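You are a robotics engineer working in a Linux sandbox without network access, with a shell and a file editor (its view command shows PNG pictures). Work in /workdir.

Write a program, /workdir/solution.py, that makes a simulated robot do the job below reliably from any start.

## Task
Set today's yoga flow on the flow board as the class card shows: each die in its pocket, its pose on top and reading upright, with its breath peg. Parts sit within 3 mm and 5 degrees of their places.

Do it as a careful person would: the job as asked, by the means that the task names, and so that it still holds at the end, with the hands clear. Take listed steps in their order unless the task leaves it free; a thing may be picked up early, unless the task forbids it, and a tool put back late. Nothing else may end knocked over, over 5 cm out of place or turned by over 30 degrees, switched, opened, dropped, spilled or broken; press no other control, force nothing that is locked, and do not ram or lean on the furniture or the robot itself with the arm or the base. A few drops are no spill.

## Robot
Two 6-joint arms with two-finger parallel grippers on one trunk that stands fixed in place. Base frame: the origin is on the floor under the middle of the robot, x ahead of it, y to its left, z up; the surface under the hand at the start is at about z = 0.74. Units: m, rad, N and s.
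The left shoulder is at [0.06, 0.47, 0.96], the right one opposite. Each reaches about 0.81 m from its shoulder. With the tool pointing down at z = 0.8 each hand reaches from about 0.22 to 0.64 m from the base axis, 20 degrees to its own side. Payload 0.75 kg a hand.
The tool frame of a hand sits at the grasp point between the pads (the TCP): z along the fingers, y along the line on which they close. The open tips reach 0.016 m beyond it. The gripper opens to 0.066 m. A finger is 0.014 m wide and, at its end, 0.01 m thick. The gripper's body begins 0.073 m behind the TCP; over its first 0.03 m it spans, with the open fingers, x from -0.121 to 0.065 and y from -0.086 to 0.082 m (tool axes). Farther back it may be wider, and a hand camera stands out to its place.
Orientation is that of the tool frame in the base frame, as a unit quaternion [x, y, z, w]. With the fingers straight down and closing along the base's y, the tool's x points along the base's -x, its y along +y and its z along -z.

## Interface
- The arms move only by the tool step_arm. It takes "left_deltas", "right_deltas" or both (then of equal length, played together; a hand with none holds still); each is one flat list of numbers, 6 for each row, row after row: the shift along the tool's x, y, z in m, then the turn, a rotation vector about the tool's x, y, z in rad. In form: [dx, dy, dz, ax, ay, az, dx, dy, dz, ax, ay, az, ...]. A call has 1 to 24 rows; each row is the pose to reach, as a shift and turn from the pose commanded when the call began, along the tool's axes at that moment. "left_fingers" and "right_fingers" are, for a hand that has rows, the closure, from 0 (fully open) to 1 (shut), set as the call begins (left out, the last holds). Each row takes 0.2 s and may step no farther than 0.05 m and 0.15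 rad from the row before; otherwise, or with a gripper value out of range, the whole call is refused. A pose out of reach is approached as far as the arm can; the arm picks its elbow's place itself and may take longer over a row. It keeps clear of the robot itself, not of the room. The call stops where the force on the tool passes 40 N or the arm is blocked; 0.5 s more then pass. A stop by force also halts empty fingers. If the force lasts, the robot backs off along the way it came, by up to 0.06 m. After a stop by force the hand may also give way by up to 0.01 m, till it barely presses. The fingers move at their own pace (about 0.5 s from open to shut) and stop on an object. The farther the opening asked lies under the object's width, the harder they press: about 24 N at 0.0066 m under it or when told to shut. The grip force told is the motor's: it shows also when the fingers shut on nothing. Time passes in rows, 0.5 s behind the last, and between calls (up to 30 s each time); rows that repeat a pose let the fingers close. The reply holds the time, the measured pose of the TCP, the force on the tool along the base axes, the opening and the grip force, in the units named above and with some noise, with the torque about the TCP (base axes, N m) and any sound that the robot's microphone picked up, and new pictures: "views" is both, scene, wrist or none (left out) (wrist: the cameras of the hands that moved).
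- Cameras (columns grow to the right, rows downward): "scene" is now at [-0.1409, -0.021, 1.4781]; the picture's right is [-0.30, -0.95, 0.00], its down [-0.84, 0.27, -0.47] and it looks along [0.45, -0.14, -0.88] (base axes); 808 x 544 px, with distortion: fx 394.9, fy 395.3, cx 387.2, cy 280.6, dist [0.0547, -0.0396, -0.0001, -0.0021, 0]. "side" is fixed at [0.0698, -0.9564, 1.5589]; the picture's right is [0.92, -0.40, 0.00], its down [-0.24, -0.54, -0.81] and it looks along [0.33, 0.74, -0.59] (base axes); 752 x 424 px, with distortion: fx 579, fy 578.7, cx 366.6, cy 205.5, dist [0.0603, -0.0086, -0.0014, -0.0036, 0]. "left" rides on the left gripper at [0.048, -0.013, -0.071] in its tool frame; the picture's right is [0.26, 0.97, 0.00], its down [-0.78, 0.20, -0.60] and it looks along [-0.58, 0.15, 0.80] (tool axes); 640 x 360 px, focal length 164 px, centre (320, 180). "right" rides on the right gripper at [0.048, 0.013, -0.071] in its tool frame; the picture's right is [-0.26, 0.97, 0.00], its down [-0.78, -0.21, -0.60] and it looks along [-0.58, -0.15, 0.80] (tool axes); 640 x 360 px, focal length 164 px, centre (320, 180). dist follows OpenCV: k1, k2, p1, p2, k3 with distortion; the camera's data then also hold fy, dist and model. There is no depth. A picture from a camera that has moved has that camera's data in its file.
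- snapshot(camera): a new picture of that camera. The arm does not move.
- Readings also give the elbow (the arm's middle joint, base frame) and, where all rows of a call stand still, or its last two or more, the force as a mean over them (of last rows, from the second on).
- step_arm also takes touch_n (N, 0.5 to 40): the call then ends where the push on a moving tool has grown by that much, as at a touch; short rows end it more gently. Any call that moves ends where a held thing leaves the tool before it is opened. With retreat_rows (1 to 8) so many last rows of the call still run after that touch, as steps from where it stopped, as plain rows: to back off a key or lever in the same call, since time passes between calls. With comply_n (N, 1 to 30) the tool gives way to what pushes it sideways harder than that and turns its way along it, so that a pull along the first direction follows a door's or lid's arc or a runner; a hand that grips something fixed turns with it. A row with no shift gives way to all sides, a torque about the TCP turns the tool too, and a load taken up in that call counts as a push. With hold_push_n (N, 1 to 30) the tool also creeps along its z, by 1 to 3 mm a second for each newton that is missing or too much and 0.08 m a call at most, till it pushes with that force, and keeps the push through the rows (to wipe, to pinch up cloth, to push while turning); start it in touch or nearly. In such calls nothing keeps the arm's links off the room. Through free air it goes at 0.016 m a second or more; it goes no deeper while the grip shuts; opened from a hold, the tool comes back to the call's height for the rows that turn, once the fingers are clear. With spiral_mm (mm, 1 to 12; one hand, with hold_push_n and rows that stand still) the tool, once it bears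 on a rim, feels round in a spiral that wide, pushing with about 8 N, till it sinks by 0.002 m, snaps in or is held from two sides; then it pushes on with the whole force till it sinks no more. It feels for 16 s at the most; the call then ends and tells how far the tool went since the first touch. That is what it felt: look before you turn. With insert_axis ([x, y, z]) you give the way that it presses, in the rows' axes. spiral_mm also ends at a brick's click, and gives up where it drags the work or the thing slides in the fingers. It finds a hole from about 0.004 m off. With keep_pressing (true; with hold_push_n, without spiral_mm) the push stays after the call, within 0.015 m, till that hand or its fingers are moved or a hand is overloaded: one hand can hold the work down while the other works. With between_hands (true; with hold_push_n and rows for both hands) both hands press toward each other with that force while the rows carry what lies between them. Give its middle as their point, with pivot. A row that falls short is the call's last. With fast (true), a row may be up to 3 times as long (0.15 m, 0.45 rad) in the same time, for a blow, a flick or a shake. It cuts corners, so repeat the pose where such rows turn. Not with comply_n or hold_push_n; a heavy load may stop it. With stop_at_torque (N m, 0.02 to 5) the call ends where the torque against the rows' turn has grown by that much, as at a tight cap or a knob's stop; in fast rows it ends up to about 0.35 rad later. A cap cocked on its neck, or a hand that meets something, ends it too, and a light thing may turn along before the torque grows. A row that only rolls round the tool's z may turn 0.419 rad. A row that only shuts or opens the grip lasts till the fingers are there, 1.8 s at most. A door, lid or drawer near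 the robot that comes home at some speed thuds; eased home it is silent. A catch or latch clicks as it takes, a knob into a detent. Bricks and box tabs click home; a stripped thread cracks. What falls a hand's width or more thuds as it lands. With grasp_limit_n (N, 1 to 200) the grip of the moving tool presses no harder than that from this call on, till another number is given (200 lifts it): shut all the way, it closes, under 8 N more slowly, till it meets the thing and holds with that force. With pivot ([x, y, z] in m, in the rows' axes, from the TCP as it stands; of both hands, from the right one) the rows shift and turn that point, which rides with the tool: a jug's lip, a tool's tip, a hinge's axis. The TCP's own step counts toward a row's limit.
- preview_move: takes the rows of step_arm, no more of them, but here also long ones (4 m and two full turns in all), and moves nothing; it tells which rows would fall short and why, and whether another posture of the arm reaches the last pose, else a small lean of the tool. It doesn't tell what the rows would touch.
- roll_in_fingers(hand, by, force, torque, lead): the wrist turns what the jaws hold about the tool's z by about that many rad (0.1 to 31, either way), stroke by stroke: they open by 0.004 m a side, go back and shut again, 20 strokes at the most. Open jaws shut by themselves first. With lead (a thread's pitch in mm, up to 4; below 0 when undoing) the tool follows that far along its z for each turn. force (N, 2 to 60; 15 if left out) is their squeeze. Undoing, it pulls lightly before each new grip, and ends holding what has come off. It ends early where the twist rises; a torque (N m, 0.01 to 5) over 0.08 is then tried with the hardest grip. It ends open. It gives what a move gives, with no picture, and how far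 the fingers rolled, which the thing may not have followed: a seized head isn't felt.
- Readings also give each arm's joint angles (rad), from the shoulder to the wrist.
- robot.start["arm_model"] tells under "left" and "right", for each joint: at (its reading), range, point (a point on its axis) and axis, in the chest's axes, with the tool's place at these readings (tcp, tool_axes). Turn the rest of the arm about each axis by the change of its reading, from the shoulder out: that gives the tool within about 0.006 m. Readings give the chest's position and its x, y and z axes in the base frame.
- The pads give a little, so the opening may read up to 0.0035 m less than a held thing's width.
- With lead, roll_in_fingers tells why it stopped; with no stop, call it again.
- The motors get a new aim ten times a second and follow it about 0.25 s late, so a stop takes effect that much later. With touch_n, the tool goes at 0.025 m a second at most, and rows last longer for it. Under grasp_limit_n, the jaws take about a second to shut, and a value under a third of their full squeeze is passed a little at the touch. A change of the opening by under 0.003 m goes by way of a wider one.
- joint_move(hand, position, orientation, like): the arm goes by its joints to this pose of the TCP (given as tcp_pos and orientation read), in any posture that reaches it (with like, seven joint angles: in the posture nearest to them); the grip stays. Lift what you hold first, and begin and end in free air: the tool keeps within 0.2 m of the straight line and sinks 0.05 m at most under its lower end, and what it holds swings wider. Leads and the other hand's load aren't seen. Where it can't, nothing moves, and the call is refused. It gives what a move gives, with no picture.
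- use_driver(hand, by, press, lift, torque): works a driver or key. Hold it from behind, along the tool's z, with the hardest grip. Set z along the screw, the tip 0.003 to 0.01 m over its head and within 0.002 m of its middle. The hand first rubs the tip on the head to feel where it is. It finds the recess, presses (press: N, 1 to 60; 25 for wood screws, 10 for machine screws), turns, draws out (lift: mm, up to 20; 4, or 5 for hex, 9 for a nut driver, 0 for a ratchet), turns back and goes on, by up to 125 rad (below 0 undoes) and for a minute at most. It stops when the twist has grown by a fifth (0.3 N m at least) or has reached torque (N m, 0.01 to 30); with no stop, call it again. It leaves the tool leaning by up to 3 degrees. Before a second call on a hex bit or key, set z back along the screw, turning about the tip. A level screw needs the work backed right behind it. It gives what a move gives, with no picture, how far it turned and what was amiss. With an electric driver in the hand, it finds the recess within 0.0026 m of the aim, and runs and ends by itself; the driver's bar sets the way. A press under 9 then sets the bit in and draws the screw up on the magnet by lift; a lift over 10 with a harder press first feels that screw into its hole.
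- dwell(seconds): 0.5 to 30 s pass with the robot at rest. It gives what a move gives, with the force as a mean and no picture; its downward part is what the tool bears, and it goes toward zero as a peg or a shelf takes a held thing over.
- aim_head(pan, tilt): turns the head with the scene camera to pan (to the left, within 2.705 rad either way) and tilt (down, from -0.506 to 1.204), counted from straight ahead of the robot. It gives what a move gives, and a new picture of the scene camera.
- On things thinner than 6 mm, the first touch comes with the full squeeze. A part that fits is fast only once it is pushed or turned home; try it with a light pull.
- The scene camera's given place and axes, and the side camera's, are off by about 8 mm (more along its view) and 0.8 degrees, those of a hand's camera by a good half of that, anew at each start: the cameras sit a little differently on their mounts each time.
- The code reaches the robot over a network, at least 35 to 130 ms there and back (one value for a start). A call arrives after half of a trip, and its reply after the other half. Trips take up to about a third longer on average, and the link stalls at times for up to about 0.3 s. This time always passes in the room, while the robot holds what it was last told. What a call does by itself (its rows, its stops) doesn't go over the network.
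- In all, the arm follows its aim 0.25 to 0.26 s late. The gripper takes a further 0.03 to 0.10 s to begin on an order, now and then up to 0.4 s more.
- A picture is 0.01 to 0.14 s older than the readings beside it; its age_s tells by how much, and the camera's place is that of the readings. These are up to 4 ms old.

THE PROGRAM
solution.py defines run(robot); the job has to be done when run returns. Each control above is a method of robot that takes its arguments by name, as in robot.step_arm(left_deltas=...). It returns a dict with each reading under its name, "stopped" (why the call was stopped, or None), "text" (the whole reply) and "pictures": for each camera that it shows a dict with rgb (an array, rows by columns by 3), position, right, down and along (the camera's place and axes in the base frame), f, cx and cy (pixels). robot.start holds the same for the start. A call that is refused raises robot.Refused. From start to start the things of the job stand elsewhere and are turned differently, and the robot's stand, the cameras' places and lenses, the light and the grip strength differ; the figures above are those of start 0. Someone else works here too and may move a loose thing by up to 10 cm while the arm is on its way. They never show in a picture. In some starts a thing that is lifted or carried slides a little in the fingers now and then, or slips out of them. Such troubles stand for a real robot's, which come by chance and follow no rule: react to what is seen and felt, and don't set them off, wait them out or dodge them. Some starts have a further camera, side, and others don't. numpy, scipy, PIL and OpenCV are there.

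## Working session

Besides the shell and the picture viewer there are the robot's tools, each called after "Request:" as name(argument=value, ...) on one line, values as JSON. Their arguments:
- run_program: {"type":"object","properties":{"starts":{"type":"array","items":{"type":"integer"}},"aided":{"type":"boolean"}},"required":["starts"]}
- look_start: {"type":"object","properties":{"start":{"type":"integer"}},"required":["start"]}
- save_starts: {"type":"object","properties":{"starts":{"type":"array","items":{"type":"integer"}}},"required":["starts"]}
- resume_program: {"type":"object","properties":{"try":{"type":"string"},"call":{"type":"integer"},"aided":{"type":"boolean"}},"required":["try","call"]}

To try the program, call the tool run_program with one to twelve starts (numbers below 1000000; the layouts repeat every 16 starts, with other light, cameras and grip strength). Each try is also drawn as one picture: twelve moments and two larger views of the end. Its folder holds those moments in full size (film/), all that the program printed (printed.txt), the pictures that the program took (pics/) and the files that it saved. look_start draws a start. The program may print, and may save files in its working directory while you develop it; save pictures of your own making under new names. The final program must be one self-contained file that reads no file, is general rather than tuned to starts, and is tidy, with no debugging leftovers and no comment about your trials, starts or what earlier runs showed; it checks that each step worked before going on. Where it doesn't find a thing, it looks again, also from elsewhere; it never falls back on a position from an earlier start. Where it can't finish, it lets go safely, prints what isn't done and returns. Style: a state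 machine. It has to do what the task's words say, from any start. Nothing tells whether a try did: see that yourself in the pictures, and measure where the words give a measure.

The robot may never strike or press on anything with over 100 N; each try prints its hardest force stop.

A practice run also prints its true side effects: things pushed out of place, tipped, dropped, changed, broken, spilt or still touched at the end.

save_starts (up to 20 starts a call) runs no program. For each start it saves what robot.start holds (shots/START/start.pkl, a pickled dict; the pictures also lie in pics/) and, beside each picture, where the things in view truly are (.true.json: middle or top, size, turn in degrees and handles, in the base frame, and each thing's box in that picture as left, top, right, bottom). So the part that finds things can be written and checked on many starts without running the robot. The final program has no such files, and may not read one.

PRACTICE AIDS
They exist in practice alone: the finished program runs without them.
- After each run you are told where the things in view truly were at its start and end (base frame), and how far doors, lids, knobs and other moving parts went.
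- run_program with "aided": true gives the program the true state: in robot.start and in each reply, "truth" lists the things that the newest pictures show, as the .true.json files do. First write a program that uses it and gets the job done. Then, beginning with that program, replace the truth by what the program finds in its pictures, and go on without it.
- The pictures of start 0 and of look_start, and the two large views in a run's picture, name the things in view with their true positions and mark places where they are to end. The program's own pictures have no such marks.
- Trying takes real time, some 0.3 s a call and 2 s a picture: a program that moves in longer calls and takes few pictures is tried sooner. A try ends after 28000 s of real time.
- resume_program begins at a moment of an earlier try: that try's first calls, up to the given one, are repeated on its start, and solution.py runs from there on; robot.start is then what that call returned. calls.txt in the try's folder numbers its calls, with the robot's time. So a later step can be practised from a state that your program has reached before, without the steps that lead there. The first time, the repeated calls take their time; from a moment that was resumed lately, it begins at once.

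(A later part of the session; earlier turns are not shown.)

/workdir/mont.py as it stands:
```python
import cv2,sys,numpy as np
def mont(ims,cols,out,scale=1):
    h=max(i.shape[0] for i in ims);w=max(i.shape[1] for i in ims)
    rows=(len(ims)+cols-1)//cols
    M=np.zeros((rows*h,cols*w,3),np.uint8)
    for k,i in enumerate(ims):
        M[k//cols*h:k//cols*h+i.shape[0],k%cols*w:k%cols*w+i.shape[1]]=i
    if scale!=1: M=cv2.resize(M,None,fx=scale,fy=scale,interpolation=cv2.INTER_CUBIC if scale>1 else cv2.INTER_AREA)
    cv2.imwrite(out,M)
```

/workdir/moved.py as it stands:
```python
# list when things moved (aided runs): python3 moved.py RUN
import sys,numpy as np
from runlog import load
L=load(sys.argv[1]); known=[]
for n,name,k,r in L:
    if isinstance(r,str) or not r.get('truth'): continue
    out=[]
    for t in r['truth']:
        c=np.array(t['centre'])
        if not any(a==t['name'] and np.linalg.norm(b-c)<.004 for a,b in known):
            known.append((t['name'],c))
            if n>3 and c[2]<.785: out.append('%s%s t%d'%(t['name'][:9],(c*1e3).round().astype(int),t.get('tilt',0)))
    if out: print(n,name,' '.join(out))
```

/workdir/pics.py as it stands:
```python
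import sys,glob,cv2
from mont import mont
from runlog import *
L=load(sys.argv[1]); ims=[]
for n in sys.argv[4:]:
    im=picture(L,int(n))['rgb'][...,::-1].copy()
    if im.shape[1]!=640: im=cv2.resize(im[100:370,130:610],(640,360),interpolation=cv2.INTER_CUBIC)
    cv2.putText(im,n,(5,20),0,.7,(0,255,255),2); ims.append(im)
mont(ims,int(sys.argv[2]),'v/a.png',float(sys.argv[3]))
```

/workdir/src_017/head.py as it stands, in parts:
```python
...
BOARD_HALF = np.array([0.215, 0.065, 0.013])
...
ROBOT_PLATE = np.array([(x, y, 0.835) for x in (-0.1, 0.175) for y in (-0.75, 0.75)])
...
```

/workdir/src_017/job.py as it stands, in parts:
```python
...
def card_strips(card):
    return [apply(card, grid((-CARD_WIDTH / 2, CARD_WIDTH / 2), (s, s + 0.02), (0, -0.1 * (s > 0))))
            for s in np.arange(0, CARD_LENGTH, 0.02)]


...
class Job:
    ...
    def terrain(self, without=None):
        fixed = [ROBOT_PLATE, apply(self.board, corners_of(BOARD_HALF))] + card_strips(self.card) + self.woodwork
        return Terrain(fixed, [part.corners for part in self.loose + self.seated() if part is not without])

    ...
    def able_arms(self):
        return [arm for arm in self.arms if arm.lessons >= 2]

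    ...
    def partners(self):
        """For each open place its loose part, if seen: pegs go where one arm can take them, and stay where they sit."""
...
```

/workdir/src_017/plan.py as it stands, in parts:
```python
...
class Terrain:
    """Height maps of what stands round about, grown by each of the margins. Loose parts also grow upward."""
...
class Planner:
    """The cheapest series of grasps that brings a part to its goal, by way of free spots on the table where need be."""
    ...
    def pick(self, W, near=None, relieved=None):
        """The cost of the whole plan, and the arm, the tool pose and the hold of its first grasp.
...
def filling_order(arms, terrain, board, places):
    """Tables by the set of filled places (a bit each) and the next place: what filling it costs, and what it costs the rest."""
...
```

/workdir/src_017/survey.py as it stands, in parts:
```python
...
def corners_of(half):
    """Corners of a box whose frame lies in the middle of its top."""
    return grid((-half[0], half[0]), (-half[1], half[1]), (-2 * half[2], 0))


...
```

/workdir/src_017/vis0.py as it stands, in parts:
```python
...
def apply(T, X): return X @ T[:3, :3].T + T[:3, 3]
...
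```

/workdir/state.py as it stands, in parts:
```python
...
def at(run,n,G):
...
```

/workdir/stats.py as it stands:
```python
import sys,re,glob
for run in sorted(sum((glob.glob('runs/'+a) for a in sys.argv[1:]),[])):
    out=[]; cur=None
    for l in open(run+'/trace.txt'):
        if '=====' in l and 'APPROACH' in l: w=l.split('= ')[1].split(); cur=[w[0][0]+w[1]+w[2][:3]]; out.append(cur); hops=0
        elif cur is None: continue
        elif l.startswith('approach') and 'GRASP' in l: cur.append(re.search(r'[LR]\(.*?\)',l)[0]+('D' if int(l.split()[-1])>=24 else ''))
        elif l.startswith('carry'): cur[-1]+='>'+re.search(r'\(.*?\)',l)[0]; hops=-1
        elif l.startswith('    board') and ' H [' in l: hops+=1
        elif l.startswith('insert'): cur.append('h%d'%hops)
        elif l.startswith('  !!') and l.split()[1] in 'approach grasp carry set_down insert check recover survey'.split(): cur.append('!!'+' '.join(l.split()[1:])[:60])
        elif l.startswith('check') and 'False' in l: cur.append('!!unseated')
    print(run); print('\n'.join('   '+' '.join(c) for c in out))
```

Request:
run_program(starts=[81,82,83,84,85,86,92,94], aided=true)

```text
start 81: the program ran to its end; ended at 665 s after 331 calls; force stops 0; side effects: none; picture: runs/018_start81/film.png
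truly, at the start (base frame, m): flow board middle [0.585, 0.192, 0.753], turned -84.0 degrees; green pose die middle [0.389, 0.059, 0.76], turned -87.0 degrees; purple pose die middle [0.356, 0.176, 0.76], turned -154.0 degrees; red pose die middle [0.434, 0.147, 0.76], turned -158.0 degrees; yellow pose die middle [0.425, 0.366, 0.76], turned 151.0 degrees; teal pose die middle [0.402, 0.253, 0.76], turned -5.0 degrees; black pose die middle [0.447, 0.08, 0.76], turned 0.0 degrees; blue breath peg middle [0.305, 0.011, 0.755], turned -102.0 degrees; orange breath peg middle [0.384, -0.119, 0.755], turned 39.0 degrees; orange breath peg middle [0.633, -0.098, 0.755], turned 64.0 degrees; blue breath peg middle [0.544, -0.131, 0.755], turned 96.0 degrees; blue breath peg middle [0.45, 0.029, 0.755], turned -23.0 degrees; orange breath peg middle [0.336, 0.07, 0.755], turned -110.0 degrees; peg holder middle [0.395, -0.05, 0.75], turned -90.0 degrees; white petal middle [0.43, 0.589, 0.784], turned -90.0 degrees; white petal middle [0.515, 0.617, 0.784], turned -90.0 degrees
truly, at the end (base frame, m): flow board middle [0.585, 0.192, 0.753], turned -84.0 degrees; green pose die middle [0.583, 0.363, 0.774], turned -83.0 degrees; purple pose die middle [0.591, 0.295, 0.774], turned -84.0 degrees; red pose die middle [0.597, 0.227, 0.774], turned -84.0 degrees; yellow pose die middle [0.604, 0.159, 0.774], turned -84.0 degrees; teal pose die middle [0.612, 0.092, 0.774], turned -84.0 degrees; black pose die middle [0.619, 0.025, 0.774], turned -84.0 degrees; blue breath peg middle [0.527, 0.357, 0.77], turned -48.0 degrees; orange breath peg middle [0.542, 0.222, 0.77], turned 25.0 degrees; orange breath peg middle [0.563, 0.019, 0.77], turned 92.0 degrees; blue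 breath peg middle [0.556, 0.087, 0.77], turned 41.0 degrees; blue breath peg middle [0.548, 0.154, 0.77], turned 22.0 degrees; orange breath peg middle [0.535, 0.289, 0.77], turned -107.0 degrees; white petal middle [0.43, 0.589, 0.784], turned -90.0 degrees; white petal middle [0.43, 0.645, 0.784], turned -90.0 degrees; white petal middle [0.43, 0.701, 0.784], turned -90.0 degrees
The flow is set.
VERDICT ok
calls 331 t 664.5 real 861 cpu 107

start 82: the program ran to its end; ended at 741 s after 393 calls; force stops 0; side effects: none; picture: runs/018_start82/film.png
truly, at the start (base frame, m): flow board middle [0.578, 0.035, 0.753], turned -88.0 degrees; green pose die middle [0.364, -0.008, 0.76], turned -67.0 degrees; purple pose die middle [0.342, 0.267, 0.76], turned -160.0 degrees; red pose die middle [0.385, 0.063, 0.76], turned -155.0 degrees; yellow pose die middle [0.461, 0.266, 0.76], turned -68.0 degrees; teal pose die middle [0.321, 0.185, 0.76], turned -18.0 degrees; black pose die middle [0.436, -0.028, 0.76], turned 0.0 degrees; blue breath peg middle [0.523, -0.22, 0.755], turned -67.0 degrees; orange breath peg middle [0.46, -0.217, 0.755], turned 128.0 degrees; orange breath peg middle [0.312, 0.13, 0.755], turned -125.0 degrees; blue breath peg middle [0.42, -0.081, 0.755], turned -9.0 degrees; blue breath peg middle [0.469, 0.13, 0.755], turned -69.0 degrees; orange breath peg middle [0.349, -0.225, 0.755], turned 7.0 degrees; peg holder middle [0.395, -0.15, 0.75], turned -90.0 degrees; white petal middle [0.43, 0.489, 0.784], turned -90.0 degrees; white petal middle [0.515, 0.517, 0.784], turned -90.0 degrees
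truly, at the end (base frame, m): flow board middle [0.578, 0.035, 0.753], turned -88.0 degrees; green pose die middle [0.587, 0.206, 0.774], turned -87.0 degrees; purple pose die middle [0.589, 0.138, 0.774], turned -88.0 degrees; red pose die middle [0.592, 0.07, 0.774], turned -88.0 degrees; yellow pose die middle [0.595, 0.002, 0.774], turned -88.0 degrees; teal pose die middle [0.597, -0.067, 0.774], turned -88.0 degrees; black pose die middle [0.601, -0.134, 0.774], turned -88.0 degrees; blue breath peg middle [0.542, -0.068, 0.77], turned -25.0 degrees; orange breath peg middle [0.536, 0.067, 0.77], turned 24.0 degrees; orange breath peg middle [0.533, 0.135, 0.77], turned -162.0 degrees; blue breath peg middle [0.539, 0.0, 0.77], turned -6.0 degrees; blue breath peg middle [0.531, 0.203, 0.77], turned -119.0 degrees; orange breath peg middle [0.545, -0.137, 0.77], turned 135.0 degrees; white petal middle [0.43, 0.545, 0.784], turned -90.0 degrees; white petal middle [0.43, 0.601, 0.784], turned -90.0 degrees; white petal middle [0.43, 0.489, 0.784], turned -90.0 degrees
The flow is set.
VERDICT ok
calls 393 t 741.1 real 910 cpu 113

start 83: the program ran to its end; ended at 740 s after 359 calls; force stops 0; side effects: none; picture: runs/018_start83/film.png
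truly, at the start (base frame, m): flow board middle [0.581, 0.088, 0.753], turned -92.0 degrees; green pose die middle [0.376, 0.001, 0.76], turned -119.0 degrees; purple pose die middle [0.426, 0.274, 0.76], turned -83.0 degrees; red pose die middle [0.468, 0.138, 0.76], turned 179.0 degrees; yellow pose die middle [0.39, 0.349, 0.76], turned -14.0 degrees; teal pose die middle [0.331, 0.195, 0.76], turned 8.0 degrees; black pose die middle [0.388, 0.08, 0.76], turned 29.0 degrees; blue breath peg middle [0.374, -0.182, 0.755], turned -31.0 degrees; orange breath peg middle [0.296, 0.245, 0.755], turned -164.0 degrees; orange breath peg middle [0.319, -0.001, 0.755], turned -118.0 degrees; blue breath peg middle [0.364, 0.138, 0.755], turned -114.0 degrees; blue breath peg middle [0.317, 0.14, 0.755], turned -165.0 degrees; orange breath peg middle [0.543, -0.183, 0.755], turned -160.0 degrees; peg holder middle [0.395, -0.1, 0.75], turned -90.0 degrees; white petal middle [0.43, 0.539, 0.784], turned -90.0 degrees
truly, at the end (base frame, m): flow board middle [0.58, 0.088, 0.753], turned -92.0 degrees; green pose die middle [0.603, 0.258, 0.774], turned -92.0 degrees; purple pose die middle [0.6, 0.19, 0.774], turned -92.0 degrees; red pose die middle [0.598, 0.122, 0.774], turned -92.0 degrees; yellow pose die middle [0.595, 0.054, 0.774], turned -92.0 degrees; teal pose die middle [0.592, -0.014, 0.774], turned -93.0 degrees; black pose die middle [0.59, -0.082, 0.774], turned -93.0 degrees; blue breath peg middle [0.536, -0.012, 0.77], turned -128.0 degrees; orange breath peg middle [0.542, 0.124, 0.77], turned -42.0 degrees; orange breath peg middle [0.544, 0.191, 0.77], turned -99.0 degrees; blue breath peg middle [0.539, 0.056, 0.77], turned -125.0 degrees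; blue breath peg middle [0.547, 0.259, 0.77], turned 179.0 degrees; orange breath peg middle [0.534, -0.08, 0.77], turned -177.0 degrees; white petal middle [0.43, 0.539, 0.784], turned -90.0 degrees; white petal middle [0.43, 0.595, 0.784], turned -90.0 degrees; white petal middle [0.43, 0.651, 0.784], turned -90.0 degrees
The flow is set.
VERDICT ok
calls 359 t 739.8 real 901 cpu 113

start 84: the program ran to its end; ended at 819 s after 363 calls; force stops 0; side effects: none; picture: runs/018_start84/film.png
truly, at the start (base frame, m): flow board middle [0.614, 0.211, 0.753], turned 93.0 degrees; green pose die middle [0.378, 0.05, 0.76], turned -58.0 degrees; purple pose die middle [0.36, 0.361, 0.76], turned -171.0 degrees; red pose die middle [0.434, 0.194, 0.76], turned 169.0 degrees; yellow pose die middle [0.45, 0.281, 0.76], turned 47.0 degrees; teal pose die middle [0.464, 0.359, 0.76], turned 9.0 degrees; black pose die middle [0.489, 0.038, 0.76], turned 0.0 degrees; blue breath peg middle [0.499, -0.087, 0.755], turned -171.0 degrees; orange breath peg middle [0.333, -0.121, 0.755], turned -180.0 degrees; orange breath peg middle [0.311, 0.004, 0.755], turned 76.0 degrees; blue breath peg middle [0.496, -0.131, 0.755], turned -50.0 degrees; blue breath peg middle [0.562, -0.077, 0.755], turned -72.0 degrees; orange breath peg middle [0.493, 0.205, 0.755], turned -7.0 degrees; peg holder middle [0.395, -0.05, 0.75], turned -90.0 degrees; white petal middle [0.429, 0.589, 0.784], turned -90.0 degrees
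truly, at the end (base frame, m): flow board middle [0.614, 0.211, 0.753], turned 93.0 degrees; green pose die middle [0.606, 0.041, 0.774], turned 93.0 degrees; purple pose die middle [0.602, 0.108, 0.774], turned 93.0 degrees; red pose die middle [0.6, 0.177, 0.774], turned 93.0 degrees; yellow pose die middle [0.597, 0.244, 0.774], turned 93.0 degrees; teal pose die middle [0.593, 0.312, 0.774], turned 92.0 degrees; black pose die middle [0.59, 0.38, 0.774], turned 93.0 degrees; blue breath peg middle [0.528, -0.057, 0.749], turned 136.0 degrees; orange breath peg middle [0.655, 0.179, 0.77], turned -136.0 degrees; orange breath peg middle [0.659, 0.111, 0.77], turned 65.0 degrees; blue breath peg middle [0.652, 0.247, 0.77], turned -41.0 degrees; blue breath peg middle [0.649, 0.315, 0.77], turned -71.0 degrees; orange breath peg middle [0.646, 0.383, 0.77], turned 137.0 degrees; white petal middle [0.429, 0.589, 0.784], turned -90.0 degrees; white petal middle [0.429, 0.645, 0.784], turned -90.0 degrees; white petal middle [0.429, 0.701, 0.784], turned -90.0 degrees
APPROACH: the blue peg is not where it was
INSPECT: the blue peg is not where it was
Not done: hole 1
VERDICT [(1, 'blue breath peg')]
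calls 363 t 818.5 real 940 cpu 183

start 85: the program ran to its end; ended at 746 s after 363 calls; force stops 0; side effects: none; picture: runs/018_start85/film.png
truly, at the start (base frame, m): flow board middle [0.538, -0.067, 0.753], turned 98.0 degrees; green pose die middle [0.326, -0.091, 0.76], turned -85.0 degrees; purple pose die middle [0.472, 0.225, 0.76], turned -72.0 degrees; red pose die middle [0.377, 0.091, 0.76], turned 166.0 degrees; yellow pose die middle [0.397, 0.183, 0.76], turned 67.0 degrees; teal pose die middle [0.284, 0.156, 0.76], turned 14.0 degrees; black pose die middle [0.37, -0.028, 0.76], turned 0.0 degrees; blue breath peg middle [0.295, 0.087, 0.755], turned 11.0 degrees; orange breath peg middle [0.34, -0.295, 0.755], turned 1.0 degrees; orange breath peg middle [0.41, -0.107, 0.755], turned -45.0 degrees; blue breath peg middle [0.264, -0.088, 0.755], turned 17.0 degrees; blue breath peg middle [0.302, -0.279, 0.755], turned 41.0 degrees; orange breath peg middle [0.301, -0.042, 0.755], turned -174.0 degrees; peg holder middle [0.345, -0.2, 0.75], turned -90.0 degrees; white petal middle [0.38, 0.439, 0.784], turned -90.0 degrees; class card middle [0.764, 0.049, 0.873], turned -92.0 degrees
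truly, at the end (base frame, m): flow board middle [0.538, -0.067, 0.753], turned 98.0 degrees; green pose die middle [0.545, -0.237, 0.774], turned 98.0 degrees; purple pose die middle [0.536, -0.171, 0.774], turned 98.0 degrees; red pose die middle [0.527, -0.103, 0.774], turned 98.0 degrees; yellow pose die middle [0.517, -0.036, 0.774], turned 98.0 degrees; teal pose die middle [0.509, 0.032, 0.774], turned 98.0 degrees; black pose die middle [0.499, 0.099, 0.774], turned 98.0 degrees; blue breath peg middle [0.564, 0.04, 0.77], turned 143.0 degrees; orange breath peg middle [0.583, -0.095, 0.77], turned -110.0 degrees; orange breath peg middle [0.592, -0.162, 0.77], turned -114.0 degrees; blue breath peg middle [0.601, -0.23, 0.77], turned -122.0 degrees; blue breath peg middle [0.573, -0.028, 0.77], turned -69.0 degrees; orange breath peg middle [0.555, 0.107, 0.77], turned -102.0 degrees; white petal middle [0.38, 0.551, 0.784], turned -90.0 degrees; white petal middle [0.38, 0.607, 0.784], turned -90.0 degrees; white petal middle [0.38, 0.495, 0.784], turned -90.0 degrees
The flow is set.
VERDICT ok
calls 363 t 745.7 real 862 cpu 122

start 86: the program ran to its end; ended at 812 s after 407 calls; force stops 0; side effects: none; picture: runs/018_start86/film.png
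truly, at the start (base frame, m): flow board middle [0.529, 0.206, 0.753], turned -86.0 degrees; green pose die middle [0.34, 0.009, 0.76], turned -89.0 degrees; purple pose die middle [0.365, 0.369, 0.76], turned 170.0 degrees; red pose die middle [0.402, 0.113, 0.76], turned -167.0 degrees; yellow pose die middle [0.279, 0.304, 0.76], turned -161.0 degrees; teal pose die middle [0.287, 0.184, 0.76], turned -7.0 degrees; black pose die middle [0.4, 0.049, 0.76], turned 7.0 degrees; blue breath peg middle [0.342, 0.06, 0.755], turned 151.0 degrees; orange breath peg middle [0.302, 0.125, 0.755], turned 41.0 degrees; orange breath peg middle [0.394, -0.158, 0.749], turned -35.0 degrees; blue breath peg middle [0.372, 0.168, 0.755], turned -177.0 degrees; blue breath peg middle [0.289, 0.032, 0.755], turned -168.0 degrees; orange breath peg middle [0.445, -0.044, 0.755], turned -116.0 degrees; peg holder middle [0.459, -0.134, 0.75], turned -124.0 degrees; white petal middle [0.379, 0.539, 0.784], turned -90.0 degrees; white petal middle [0.464, 0.567, 0.784], turned -90.0 degrees
truly, at the end (base frame, m): flow board middle [0.529, 0.206, 0.753], turned -87.0 degrees; green pose die middle [0.534, 0.376, 0.774], turned -87.0 degrees; purple pose die middle [0.539, 0.309, 0.774], turned -87.0 degrees; red pose die middle [0.543, 0.241, 0.774], turned -87.0 degrees; yellow pose die middle [0.547, 0.173, 0.774], turned -86.0 degrees; teal pose die middle [0.551, 0.106, 0.774], turned -86.0 degrees; black pose die middle [0.555, 0.038, 0.774], turned -87.0 degrees; blue breath peg middle [0.491, 0.17, 0.77], turned -49.0 degrees; orange breath peg middle [0.483, 0.306, 0.77], turned -49.0 degrees; orange breath peg middle [0.499, 0.034, 0.77], turned 151.0 degrees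; blue breath peg middle [0.495, 0.102, 0.77], turned -127.0 degrees; blue breath peg middle [0.479, 0.374, 0.77], turned 21.0 degrees; orange breath peg middle [0.487, 0.238, 0.77], turned -16.0 degrees; white petal middle [0.379, 0.539, 0.784], turned -90.0 degrees; white petal middle [0.379, 0.595, 0.784], turned -90.0 degrees; white petal middle [0.379, 0.651, 0.784], turned -90.0 degrees
GRASP: the green die is not in the fingers
The flow is set.
VERDICT ok
calls 407 t 811.7 real 928 cpu 126

start 92: the program ran to its end; ended at 823 s after 391 calls; force stops 0; side effects: none; picture: runs/018_start92/film.png
truly, at the start (base frame, m): flow board middle [0.597, 0.189, 0.753], turned -88.0 degrees; green pose die middle [0.329, 0.068, 0.76], turned -57.0 degrees; purple pose die middle [0.401, 0.426, 0.76], turned -158.0 degrees; red pose die middle [0.468, 0.137, 0.76], turned 178.0 degrees; yellow pose die middle [0.48, 0.326, 0.76], turned -23.0 degrees; teal pose die middle [0.396, 0.226, 0.76], turned -28.0 degrees; black pose die middle [0.406, 0.105, 0.76], turned 0.0 degrees; blue breath peg middle [0.506, -0.104, 0.755], turned 69.0 degrees; orange breath peg middle [0.45, -0.135, 0.755], turned 0.0 degrees; orange breath peg middle [0.402, -0.135, 0.755], turned -115.0 degrees; blue breath peg middle [0.493, 0.0, 0.755], turned 162.0 degrees; blue breath peg middle [0.467, 0.073, 0.755], turned -107.0 degrees; orange breath peg middle [0.329, 0.236, 0.755], turned -153.0 degrees; peg holder middle [0.395, -0.05, 0.75], turned -90.0 degrees; white petal middle [0.43, 0.589, 0.784], turned -90.0 degrees; white petal middle [0.515, 0.617, 0.784], turned -90.0 degrees
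truly, at the end (base frame, m): flow board middle [0.597, 0.189, 0.753], turned -88.0 degrees; green pose die middle [0.605, 0.36, 0.774], turned -88.0 degrees; purple pose die middle [0.608, 0.292, 0.774], turned -88.0 degrees; red pose die middle [0.611, 0.224, 0.774], turned -88.0 degrees; yellow pose die middle [0.614, 0.156, 0.774], turned -88.0 degrees; teal pose die middle [0.616, 0.088, 0.774], turned -88.0 degrees; black pose die middle [0.62, 0.019, 0.774], turned -87.0 degrees; blue breath peg middle [0.561, 0.085, 0.77], turned 106.0 degrees; orange breath peg middle [0.563, 0.018, 0.77], turned -112.0 degrees; orange breath peg middle [0.556, 0.221, 0.77], turned 4.0 degrees; blue breath peg middle [0.558, 0.153, 0.77], turned -125.0 degrees; blue breath peg middle [0.55, 0.357, 0.77], turned -61.0 degrees; orange breath peg middle [0.553, 0.289, 0.77], turned 162.0 degrees; white petal middle [0.43, 0.589, 0.784], turned -90.0 degrees; white petal middle [0.43, 0.645, 0.784], turned -90.0 degrees; white petal middle [0.43, 0.701, 0.784], turned -90.0 degrees
APPROACH: the blue peg is not where it was
APPROACH: the blue peg is not where it was
The flow is set.
VERDICT ok
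calls 391 t 822.6 real 977 cpu 118

start 94: the program ran to its end; ended at 746 s after 379 calls; force stops 0; side effects: none; picture: runs/018_start94/film.png
truly, at the start (base frame, m): flow board middle [0.515, 0.01, 0.753], turned -90.0 degrees; green pose die middle [0.321, -0.076, 0.76], turned -109.0 degrees; purple pose die middle [0.285, 0.013, 0.76], turned -97.0 degrees; red pose die middle [0.348, 0.04, 0.76], turned -161.0 degrees; yellow pose die middle [0.367, 0.174, 0.76], turned -87.0 degrees; teal pose die middle [0.296, 0.149, 0.76], turned -1.0 degrees; black pose die middle [0.397, -0.084, 0.76], turned -26.0 degrees; blue breath peg middle [0.505, -0.263, 0.755], turned 134.0 degrees; orange breath peg middle [0.315, -0.15, 0.755], turned 47.0 degrees; orange breath peg middle [0.414, 0.059, 0.755], turned -97.0 degrees; blue breath peg middle [0.331, -0.278, 0.755], turned -110.0 degrees; blue breath peg middle [0.263, -0.09, 0.755], turned 54.0 degrees; orange breath peg middle [0.625, 0.092, 0.755], turned 174.0 degrees; peg holder middle [0.345, -0.2, 0.75], turned -90.0 degrees; white petal middle [0.379, 0.439, 0.784], turned -90.0 degrees; white petal middle [0.464, 0.467, 0.784], turned -90.0 degrees
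truly, at the end (base frame, m): flow board middle [0.515, 0.01, 0.753], turned -90.0 degrees; green pose die middle [0.531, 0.181, 0.774], turned -90.0 degrees; purple pose die middle [0.531, 0.113, 0.774], turned -90.0 degrees; red pose die middle [0.531, 0.044, 0.774], turned -90.0 degrees; yellow pose die middle [0.531, -0.024, 0.774], turned -90.0 degrees; teal pose die middle [0.531, -0.092, 0.774], turned -90.0 degrees; black pose die middle [0.531, -0.16, 0.774], turned -90.0 degrees; blue breath peg middle [0.475, -0.092, 0.77], turned -171.0 degrees; orange breath peg middle [0.475, -0.16, 0.77], turned 109.0 degrees; orange breath peg middle [0.475, 0.112, 0.77], turned 1.0 degrees; blue breath peg middle [0.475, -0.024, 0.77], turned 107.0 degrees; blue breath peg middle [0.475, 0.18, 0.77], turned 178.0 degrees; orange breath peg middle [0.475, 0.044, 0.77], turned -140.0 degrees; white petal middle [0.379, 0.551, 0.784], turned -90.0 degrees; white petal middle [0.379, 0.495, 0.784], turned -90.0 degrees; white petal middle [0.379, 0.607, 0.784], turned -90.0 degrees
APPROACH: the red die is not where it was
The flow is set.
VERDICT ok
calls 379 t 745.9 real 875 cpu 105
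```

```bash
cd /workdir && python3 stats.py 018_start84 && grep -n "hole 1\|!!\|^search\|^inspect" runs/018_start84/trace.txt | cut -c1-200; tail -50 runs/018_start84/trace.txt | cut -c1-220; python3 moved.py runs/018_start84 | tail
```

```text
runs/018_start84
   p5tea L(-81,-15)>(75,55) L(-15,0)>(-87,0) h1
   h3ora L(-68,30)>(-27,30) h1
   h4blu !!approach #85 the blue peg is not where it was
   p4yel L(-132,15)>(-86,16) h1
   h2ora L(0,40)>(-12,39) h1
   h6ora L(-124,30)>(17,29) h1
   p3red L(78,45)>(15,-30) L(13,30)>(-87,30) h1
   p6bla L(-84,15)>(-104,15) L(-14,-30)>(-87,60) h1
   h5blu R(59,30)>(44,29) L(-10,15)>(2,17) h1
   h4blu R(90,30)>(44,30) L(-54,15)>(2,18) h1
   p1gre L(32,55)>(-59,-34) L(74,45)D>(-42,45) h1
   p2pur L(98,30)>(2,31) h1
66:  !! locate #85 the blue peg is not where it was
67:  !! approach #85 the blue peg is not where it was
312:choose #349 t=771 ->INSPECT =========== hole 1 blue at [ 680.2  283.7  749.6]
314:  !! locate #351 the blue peg is not where it was
315:  !! inspect #351 the blue peg is not where it was
318:choose #356 t=793 ->INSPECT =========== hole 1 blue at [527.  -29.1 748.8]
320:inspect #359 t=806 ->CHOOSE 
321:choose #359 t=806 ->FINISH =========== hole 1 blue at [527.1 -29.1 749.1]
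approach #309 t=697 ->GRASP L(74,45)@[ 358  180  773] hold 25
      glide #310 lag [-1.1  0.1  0.4] z 773.6
      glide #312 lag [-0.1  0.6 -1.1] z 822.4
    held #313 H [  3.6   0.2  12.7]  s0.89
grasp #313 t=703 ->CARRY w 53.9
    held #316 H [  3.6   0.3  13. ] d [-0.   0.1  0.3] [ 0.  -0.1 -0.1] s0.90
carry #316 t=710 ->INSERT L(-42,45)@[ 597   69  786]
    board #316 0.95/55 loc [ 1.9  0.2  0.8] off [-1.   0.9 48.8] [-0.2  0.2  0.5] F [1.4, -0.5, 1.2] s0.90
      glide #317 lag [-0.8  1.7 -2.5] z 804.0
    board #318 0.74/42 loc [ 1.4  0.2  1. ] off [-0.5  1.8 17.2] [ 0.1  0.1  0.2] F [-4.2, 2.5, 1.0] H [  3.6   0.4  13.1] d [ 0.   0.1  0.1] [-0.2  0.4 -0.2] s0.89
      glide #319 lag [ 0.5 -0.4  2.4] z 796.8
      glide #320 lag [-0.   0.7 -0.2] z 791.2
      glide #321 lag [ 0.1  0.2  1.8] z 788.7
    board #322 0.71/24 loc [ 1.7  0.1  0.9] off [ 0.  -0.1  2. ] [ 0.   0.2 -0.2] F [-2.1, 1.1, 1.3] H [  4.2   0.5  13.9] d [ 0.5  0.1  0.8] [-0.2  3.3 -0.5] s0.82
insert #324 t=725 ->CHECK 
    locate #325 [ 0.5 -0.6 -0.7] [-0.  -0.  -0.3]
    board #325 0.94/31 loc [ 2.  -0.4  0.2] off [ 0.2 -0.1 -0.1] [-0.2  0.1 -0.1] F [2.4, -0.8, -2.3] s0.82
check #325 t=725 ->SURVEY True
survey #329 t=734 ->CHOOSE pur blu_ board [ 610.7  235.5] 92.3 spots 9
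choose #329 t=734 ->APPROACH =========== pocket 2 purple at [ 356.3  386.1  760.2]
    locate #331 [-0.4 -1.3  1.5] [-0. -0.  0.]
approach #331 t=743 ->GRASP L(98,30)@[ 356  382  774] hold 1
      glide #332 lag [-0.9 -0.2  0.2] z 774.6
      glide #334 lag [-1.3  1.4 -1.9] z 822.4
    held #335 H [  3.2   0.1  12.7]  s0.88
grasp #335 t=748 ->CARRY w 39.0
    held #337 H [  3.5   0.2  13. ] d [ 0.2  0.   0.3] [ 0.3  0.9  0.2] s0.86
carry #337 t=753 ->INSERT L(2,31)@[ 595  133  787]
    board #337 0.60/428 loc [ 0.8  0.6  1. ] off [-1.5  0.9 47.8] [-0.1  0.8 -0.4] F [0.4, 0.6, 1.2] s0.86
      glide #338 lag [ 0.   0.8 -0.2] z 807.8
    board #339 0.45/259 loc [ 0.7  0.4  0.6] off [  0.1   1.1  20.2] [ 0.  0. -0.] F [0.7, -0.1, 1.2] H [  3.4   0.2  13. ] d [-0.1  0.   0. ] [-0.2 -0.1 -0.4] s0.86
      glide #340 lag [ 0.1  0.9 -1. ] z 792.3
      glide #341 lag [ 0.2 -0.8  2. ] z 787.8
    board #342 0.36/148 loc [ 0.9  0.4  1.2] off [-0.1 -0.6 -0.3] [-0.2  0.1 -0.1] F [0.0, -0.5, 3.1] H [  3.4   0.3  13.2] d [-0.   0.1  0.1] [-0.2  0.2  0.2] s0.87
insert #344 t=762 ->CHECK 
    locate #345 [-0.1 -0.2 -0.9] [-0.1 -0.1  0. ]
    board #345 0.59/418 loc [ 0.9  0.7  0.7] off [ 0.1 -0.5 -0.4] [ 0.  -0.3 -0. ] F [0.6, -0.1, -1.9] s0.87
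check #345 t=762 ->SURVEY True
survey #349 t=771 ->CHOOSE blu_ board [ 610.7  235.5] 92.3 spots 9
choose #349 t=771 ->INSPECT =========== hole 1 blue at [ 680.2  283.7  749.6]
    hidden 0.11
  !! locate #351 the blue peg is not where it was
  !! inspect #351 the blue peg is not where it was
recover #353 t=786 ->SURVEY 
survey #356 t=793 ->CHOOSE blu_ board [ 610.7  235.5] 92.3 spots 9
choose #356 t=793 ->INSPECT =========== hole 1 blue at [527.  -29.1 748.8]
    locate #359 [ 0.1  0.   0.3] [ 7.   7.1 -0. ]
inspect #359 t=806 ->CHOOSE 
choose #359 t=806 ->FINISH =========== hole 1 blue at [527.1 -29.1 749.1]
finish #362 t=817 ->DONE 
261 step_arm blue brea[ 500 -131  756] t0
266 step_arm blue brea[507  23 755] t0
284 step_arm blue brea[650 246 781] t3
286 step_arm blue brea[652 247 772] t3
303 step_arm green pos[363 162 760] t1
319 step_arm green pos[606  40 784] t0
320 step_arm green pos[606  41 779] t0
323 step_arm green pos[606  41 774] t0
340 step_arm purple po[602 109 779] t1
341 step_arm purple po[602 108 774] t1
```

```bash
cd /workdir && python3 moved.py runs/018_start84 | grep "blue" | head -20; sed -n 60,72p runs/018_start84/trace.txt | cut -c1-200; grep "^survey" runs/018_start84/trace.txt | cut -c1-120; cat t70.py
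```

```text
84 step_arm blue brea[536 -49 763] t121
85 snapshot blue brea[530 -55 753] t87
86 step_arm blue brea[528 -57 749] t90
230 step_arm blue brea[327 100 756] t1
248 step_arm blue brea[649 315 778] t1
249 step_arm blue brea[649 315 771] t1
261 step_arm blue brea[ 500 -131  756] t0
266 step_arm blue brea[507  23 755] t0
284 step_arm blue brea[650 246 781] t3
286 step_arm blue brea[652 247 772] t3
insert #77 t=176 ->CHECK 
    locate #78 [-0.5 -0.  -0.2] [  0.   0.  10.]
    board #78 0.94/123 loc [ 0.7  1.1  0.6] off [ 0.  -0.5 -0.5] [ 0.  -0.2  0. ] F [1.3, -1.1, -1.7] s0.86
check #78 t=176 ->SURVEY True
survey #82 t=185 ->CHOOSE gre pur red yel bla blu blu blu ora ora board [ 609.8  235.3] 92.7 spots 9
choose #82 t=185 ->APPROACH =========== hole 4 blue at [493.3 -62.2 760.8]
  !! locate #85 the blue peg is not where it was
  !! approach #85 the blue peg is not where it was
recover #87 t=213 ->SURVEY 
survey #91 t=223 ->CHOOSE gre pur red yel bla blu blu blu_ ora ora board [ 609.8  235.3] 92.7 spots 9
choose #91 t=223 ->APPROACH =========== pocket 4 yellow at [ 446.3  306.   759.9]
    locate #94 [-0.8 -0.4  1.6] [ 0.1  0.   0.9]
approach #94 t=238 ->GRASP L(-132,15)@[ 445  305  774] hold 2
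survey #4 t=8 ->CALIBRATE gre pur red yel tea bla blu blu blu ora ora ora_ board [ 609.8  235.3] 92.7 spots 8
survey #60 t=138 ->CHOOSE gre pur red yel bla blu blu blu ora ora ora board [ 609.8  235.3] 92.7 spots 9
survey #82 t=185 ->CHOOSE gre pur red yel bla blu blu blu ora ora board [ 609.8  235.3] 92.7 spots 9
survey #91 t=223 ->CHOOSE gre pur red yel bla blu blu blu_ ora ora board [ 609.8  235.3] 92.7 spots 9
survey #112 t=266 ->CHOOSE gre pur red bla blu blu blu_ ora ora board [ 609.8  235.3] 92.7 spots 9
survey #133 t=315 ->CHOOSE gre pur red bla blu blu blu_ ora board [ 609.8  235.3] 92.7 spots 9
survey #155 t=369 ->CHOOSE gre pur red bla blu blu blu_ board [ 609.8  235.3] 92.7 spots 9
survey #187 t=434 ->CHOOSE gre pur bla blu blu blu_ board [ 609.8  235.3] 92.7 spots 9
survey #220 t=499 ->CHOOSE gre pur blu blu blu_ board [ 609.8  235.3] 92.7 spots 9
survey #256 t=580 ->CHOOSE gre pur blu blu_ board [ 609.8  235.3] 92.7 spots 9
survey #293 t=660 ->CHOOSE gre pur blu_ board [ 609.8  235.3] 92.7 spots 9
survey #329 t=734 ->CHOOSE pur blu_ board [ 610.7  235.5] 92.3 spots 9
survey #349 t=771 ->CHOOSE blu_ board [ 610.7  235.5] 92.3 spots 9
survey #356 t=793 ->CHOOSE blu_ board [ 610.7  235.5] 92.3 spots 9
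from dev import *
from multiprocessing import Pool
def job(f):
    d=pickle.load(open(f,'rb')); K={'die':DIE,'peg':PEG}; j=Job.__new__(Job); j.arms=[]
    for v in d['arms']: a=Arm.__new__(Arm); vars(a).update(v); j.arms.append(a)
    vars(j).update(d['rest']); j.loose=[]; j.places=places_of(FLOW); j.shunned=[]
    for p in j.places: p.filled=True
    return j
def laid(s):
    j=job('v/state_015_start41_8.pkl'); T=layout(s); b=[t for t in T if t['name']=='flow board'][0]
    j.board=pose(rz(np.radians(b['yaw'])),b['centre'][:2]+[BOARD_TOP]); j.woodwork=[]
    j.card=moved(j.card,(b['centre'][0]+.135-.7425,b['centre'][1]-.27,0))
    j.spots=[np.array([x,y,TABLE]) for x in (.33,.42) for y in (-.1,.03,.16,.29)]
    return j
def one(f):
    j=laid(f); rng=np.random.default_rng(0); out='%2d board %s'%(f,j.board[:2,3]*1e3)
    for zone in ('front','ends','back','top','pocket'):
        res=[]
        for k in range(6):
            place=j.places[6+rng.integers(6)]; place.filled=False; slot=rng.integers(6); yaw=rng.normal()*.15+np.pi*rng.integers(2); z=-.017
            if zone=='front': p=(rng.uniform(-.2,.2),-.075)
            if zone=='back': p=(rng.uniform(-.2,.2),.075)
            if zone=='ends': p=(rng.choice([-1,1])*.225,rng.uniform(-.05,.05)); yaw+=np.pi/2
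            if zone=='top':
                while 1:
                    p=(rng.uniform(-.2,.2),rng.uniform(-.06,0)); yaw=rng.uniform(0,6.3); z=.009
                    W=j.board@pose(rz(yaw)@ry(np.pi/2),(*p,z))
                    if Terrain([],[q.corners for q in j.seated()]).headroom(apply(W,filled(PEG.corners[::5],.003)))[-1]>0: break
            if zone=='pocket': p=pocket_point(slot)[:2]+(0,rng.uniform(-.011,.011)); z=-.003; j.places[slot].filled=False
            W=j.board@pose(rz(yaw)@ry(np.pi/2),(*p,z)); 
            C=apply(inv(j.board)@W,PEG.corners)
            if zone in('front','back'): W=moved(W,j.board[:3,1]*np.sign(p[1])*(.065-np.abs(C[:,1]).min()))
            if zone=='ends': W=moved(W,j.board[:3,0]*np.sign(p[0])*(.215-np.abs(C[:,0]).min()))
            part=Part(PEG,place.colour,W); j.loose=[part]
            pl=Planner(j.arms,j.terrain(part),PEG,j.board@place.P,j.spots,[]); c,a,G,h=pl.pick(W)
            res.append('%d'%min(c,9) if c<np.inf else 'x' if np.isfinite(pl.direct).any() else 'g'); place.filled=j.places[slot].filled=True
        out+='  %s %s'%(zone,''.join(res))
    return out
fs={f.split('_')[2]:f for f in glob.glob('v/state*')}
with Pool(2) as p: print('\n'.join(p.map(one,[0,1,4,7,9,14],1)))
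```

```bash
cd /workdir && cat state.py; cat runlog.py; python3 pics.py runs/018_start84 2 1 82 85 91 359
```

```text
# state.at(run, n, G): the Job of that run after call n, rebuilt with the classes in namespace G (dev's globals)
import pickle,os,io,contextlib,numpy as np
from runlog import Replay
def plain(run,n):
    f=f'v/state_{run}_{n}.pkl'
    if not os.path.exists(f):
        src=open(f'runs/{run}/solution.py').read(); ns={}; exec(src,ns)
        spy=ns['Spy'](Replay(run,n)); j=ns['Job'](spy)
        with contextlib.redirect_stdout(io.StringIO()), contextlib.suppress(StopIteration,RuntimeError): j.run()
        d=dict(arms=[{k:v for k,v in vars(a).items() if k not in('robot',)} for a in j.arms],
               loose=[(p.kind.name,p.colour,p.W) for p in j.loose],places=[(p.kind.name,p.colour,p.P,p.name,p.filled) for p in j.places],
               part=j.loose.index(j.part) if j.part in j.loose else None,place=j.places.index(j.place) if j.place else None,arm=j.arms.index(j.arm) if j.arm else None,
               rest={k:getattr(j,k) for k in 'lens gain board card holder woodwork spots G H hold'.split()})
        pickle.dump(d,open(f,'wb'))
    return pickle.load(open(f,'rb'))
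def at(run,n,G):
    d=plain(run,n); K={'die':G['DIE'],'peg':G['PEG']}
    class R: start=Replay(run).start
    j=G['Job'](R)
    for a,v in zip(j.arms,d['arms']): vars(a).update(v)
    vars(j).update(d['rest']); j.loose=[G['Part'](K[k],c,W) for k,c,W in d['loose']]
    for k,c,P,name,f in d['places']: j.places.append(G['Place'](K[k],c,P,name)); j.places[-1].filled=f
    j.part=None if d['part'] is None else j.loose[d['part']]; j.place=None if d['place'] is None else j.places[d['place']]; j.arm=None if d['arm'] is None else j.arms[d['arm']]
    return j
import pickle,glob,cv2,numpy as np
def load(run):
    """log entries with picture file names filled in: [(n,name,kwargs,reply)]"""
    run=glob.glob('runs/'+run)[0] if not run.startswith('runs/') else run
    L=pickle.load(open(run+'/log.pkl','rb'))
    files=sorted(glob.glob(run+'/pics/*.png'),key=lambda f:int(f.split('/')[-1].split('_')[0]))
    files=[f for f in files if not f.split('/')[-1].startswith('000_')]
    i=0
    for n,name,k,r in L:
        if isinstance(r,str): continue
        for c,p in r['pictures'].items():
            if name=='start': p['file']=f'{run}/pics/000_{c}.png'
            else:
                assert files[i].endswith(c+'.png'),(n,name,files[i]); p['file']=files[i]; i+=1
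    return L
def withrgb(p):
    p=dict(p); p['rgb']=cv2.imread(p['file'])[...,::-1].copy(); return p
def picture(L,n):
    for m,name,k,r in L:
        if m==n and not isinstance(r,str) and r['pictures']: return withrgb(next(iter(r['pictures'].values())))
class Replay:
    class Refused(Exception): pass
    def __init__(s,run,last=10**9):
        s.L=load(run); s.i=1; s.last=last; s.start=s.fill(s.L[0][3]); s.n=0
    def fill(s,r):
        r=dict(r); r['pictures']={c:withrgb(p) for c,p in r['pictures'].items()}; return r
    def __getattr__(s,name):
        def f(**k):
            if s.i>=len(s.L) or s.n>=s.last: raise StopIteration
            n,nm,kk,r=s.L[s.i]; s.i+=1
            assert nm==name,(n,nm,name)
            if isinstance(r,str): raise s.Refused(r)
            s.n=n; return s.fill(r)
        return f
```

View /workdir/v/a.png

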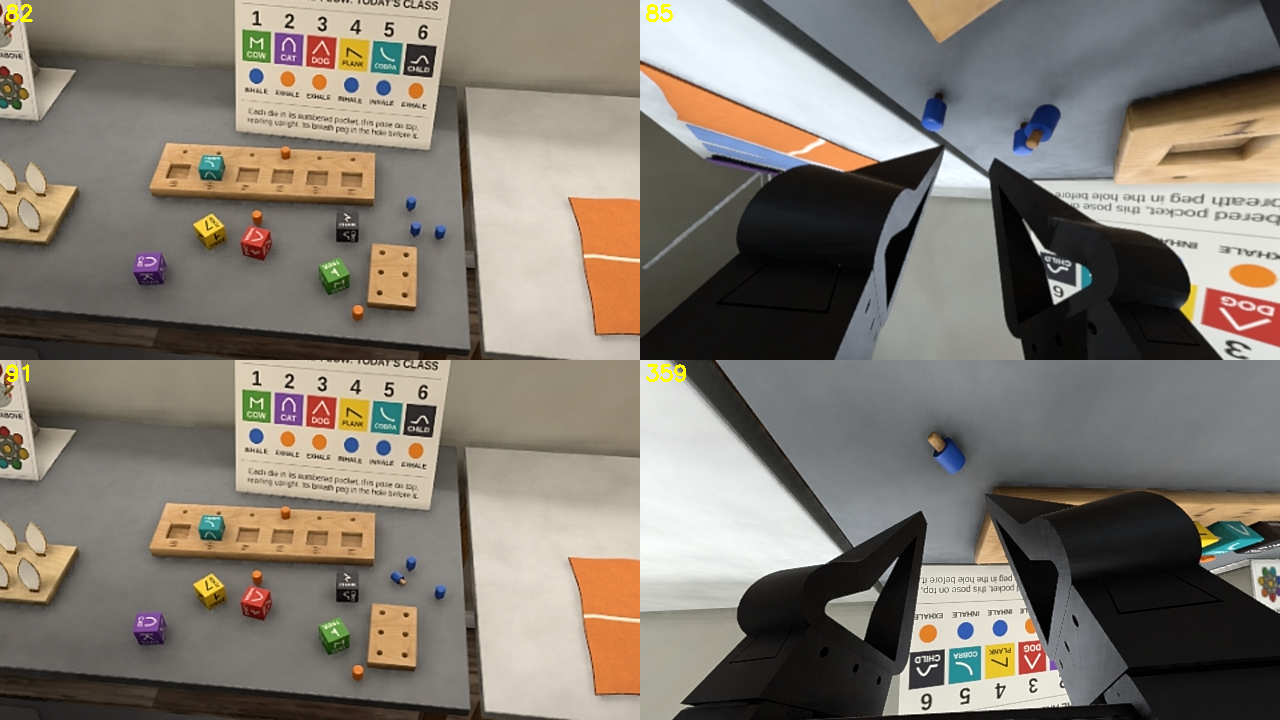

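```bash
cd /workdir && cat > t74.py <<'E'
from dev import *
import state
for n in map(int,sys.argv[2:]):
    j=state.at(sys.argv[1],n,globals())
    bare = Terrain([ROBOT_PLATE, apply(j.board, corners_of(BOARD_HALF))] + card_strips(j.card), [])
    j.order = filling_order(j.able_arms(), bare, j.board, j.places)
    step, regret = (table[sum(place.filled << i for i, place in enumerate(j.places))] for table in j.order)
    print(n,'step',step,'\n regret',regret)
    P=j.partners()
    for i,pl in enumerate(j.places):
        if pl in P:
            part=P[pl]; pn=Planner(j.arms,j.terrain(part),part.kind,j.board@pl.P,j.spots,[])
            print('  ',pl.name,part,(part.W[:3,3]*1e3).round(),'direct',pn.direct.min().round(2),'pick',np.round(pn.pick(part.W)[0],2), [(a,h,int(np.degrees(part.kind.tilts[t])),round(pn.direct[a,h,t],1)) for a,h,t in np.argwhere(pn.direct<9)] if pl.name=='hole 1' else '')
E
time python3 t74.py 018_start84 91 220 293 359
```

```text
91 step [ 1.7  0.   0.   0.   2.5  0.   0.8  0.1  0.7  0.   0.1  0. ] 
 regret [  8.9  22.6   0.6   0.3   inf   0.    0.    0.3   inf   0.3   0.2   0.4]
   pocket 1 green die [ 373.   74.  760.] direct 0.23 pick 3.28 
   pocket 2 purple die [ 356.  386.  760.] direct 0.0 pick 0.1 
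   pocket 3 red die [ 430.  219.  760.] direct 0.0 pick 1.4 
   pocket 4 yellow die [ 446.  306.  760.] direct 0.02 pick 0.07 
   pocket 6 black die [ 484.   62.  760.] direct 0.03 pick 2.45 
   hole 1 blue peg [556. -53. 761.] direct 1.01 pick 3.68 [(np.int64(0), np.int64(0), 50, np.float64(1.0)), (np.int64(0), np.int64(1), -40, np.float64(1.0)), (np.int64(0), np.int64(24), -40, np.float64(1.0)), (np.int64(0), np.int64(25), -40, np.float64(1.0))]
   hole 2 orange peg [ 639.  200.  786.] direct 0.12 pick 0.96 
   hole 4 blue peg [527. -29. 749.] direct 0.01 pick 3.3 
   hole 5 blue peg [ 491. -107.  761.] direct 0.05 pick 2.19 
   hole 6 orange peg [ 306.   28.  761.] direct 0.02 pick 0.07 
220 step [ 1.7  0.7  2.5  2.5  2.5  2.5  1.5  1.1  2.5  0.1  0.1  1.1] 
 regret [  8.2  16.5   inf   inf   inf   inf   0.    inf   inf   0.3   0.2   inf]
   pocket 1 green die [ 373.   74.  760.] direct 0.23 pick 3.22 
   pocket 2 purple die [ 356.  386.  760.] direct 0.72 pick 0.8 
   hole 1 blue peg [527. -29. 749.] direct 1.51 pick 6.83 [(np.int64(0), np.int64(0), 50, np.float64(1.5)), (np.int64(0), np.int64(1), -40, np.float64(1.5)), (np.int64(0), np.int64(24), -40, np.float64(1.5)), (np.int64(0), np.int64(25), -40, np.float64(1.5))]
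   hole 4 blue peg [ 491. -107.  761.] direct 0.14 pick 2.26 
   hole 5 blue peg [556. -53. 761.] direct 0.05 pick 2.34 
293 step [ 1.7  0.7  2.5  2.5  2.5  2.5  1.5  1.1  2.5  1.3  0.8  1.1] 
 regret [  8.2  16.5   inf   inf   inf   inf   0.    inf   inf   inf   inf   inf]
   pocket 1 green die [ 373.   74.  760.] direct 0.23 pick 3.22 
   pocket 2 purple die [ 356.  386.  760.] direct 0.72 pick 0.8 
   hole 1 blue peg [ 679.  285.  750.] direct 1.51 pick inf [(np.int64(0), np.int64(0), 50, np.float64(1.5)), (np.int64(0), np.int64(1), -40, np.float64(1.5)), (np.int64(0), np.int64(24), -40, np.float64(1.5)), (np.int64(0), np.int64(25), -40, np.float64(1.5))]
359 step [  3.3   2.5   2.5   2.5   2.5   2.5  10.    6.1   2.5   2.5   0.8   0.8] 
 regret [ inf  inf  inf  inf  inf  inf   0.  inf  inf  inf  inf  inf]
   hole 1 blue peg [527. -29. 749.] direct inf pick inf []
real	8m31.182s
user	8m36.022s
sys	0m11.386s
```

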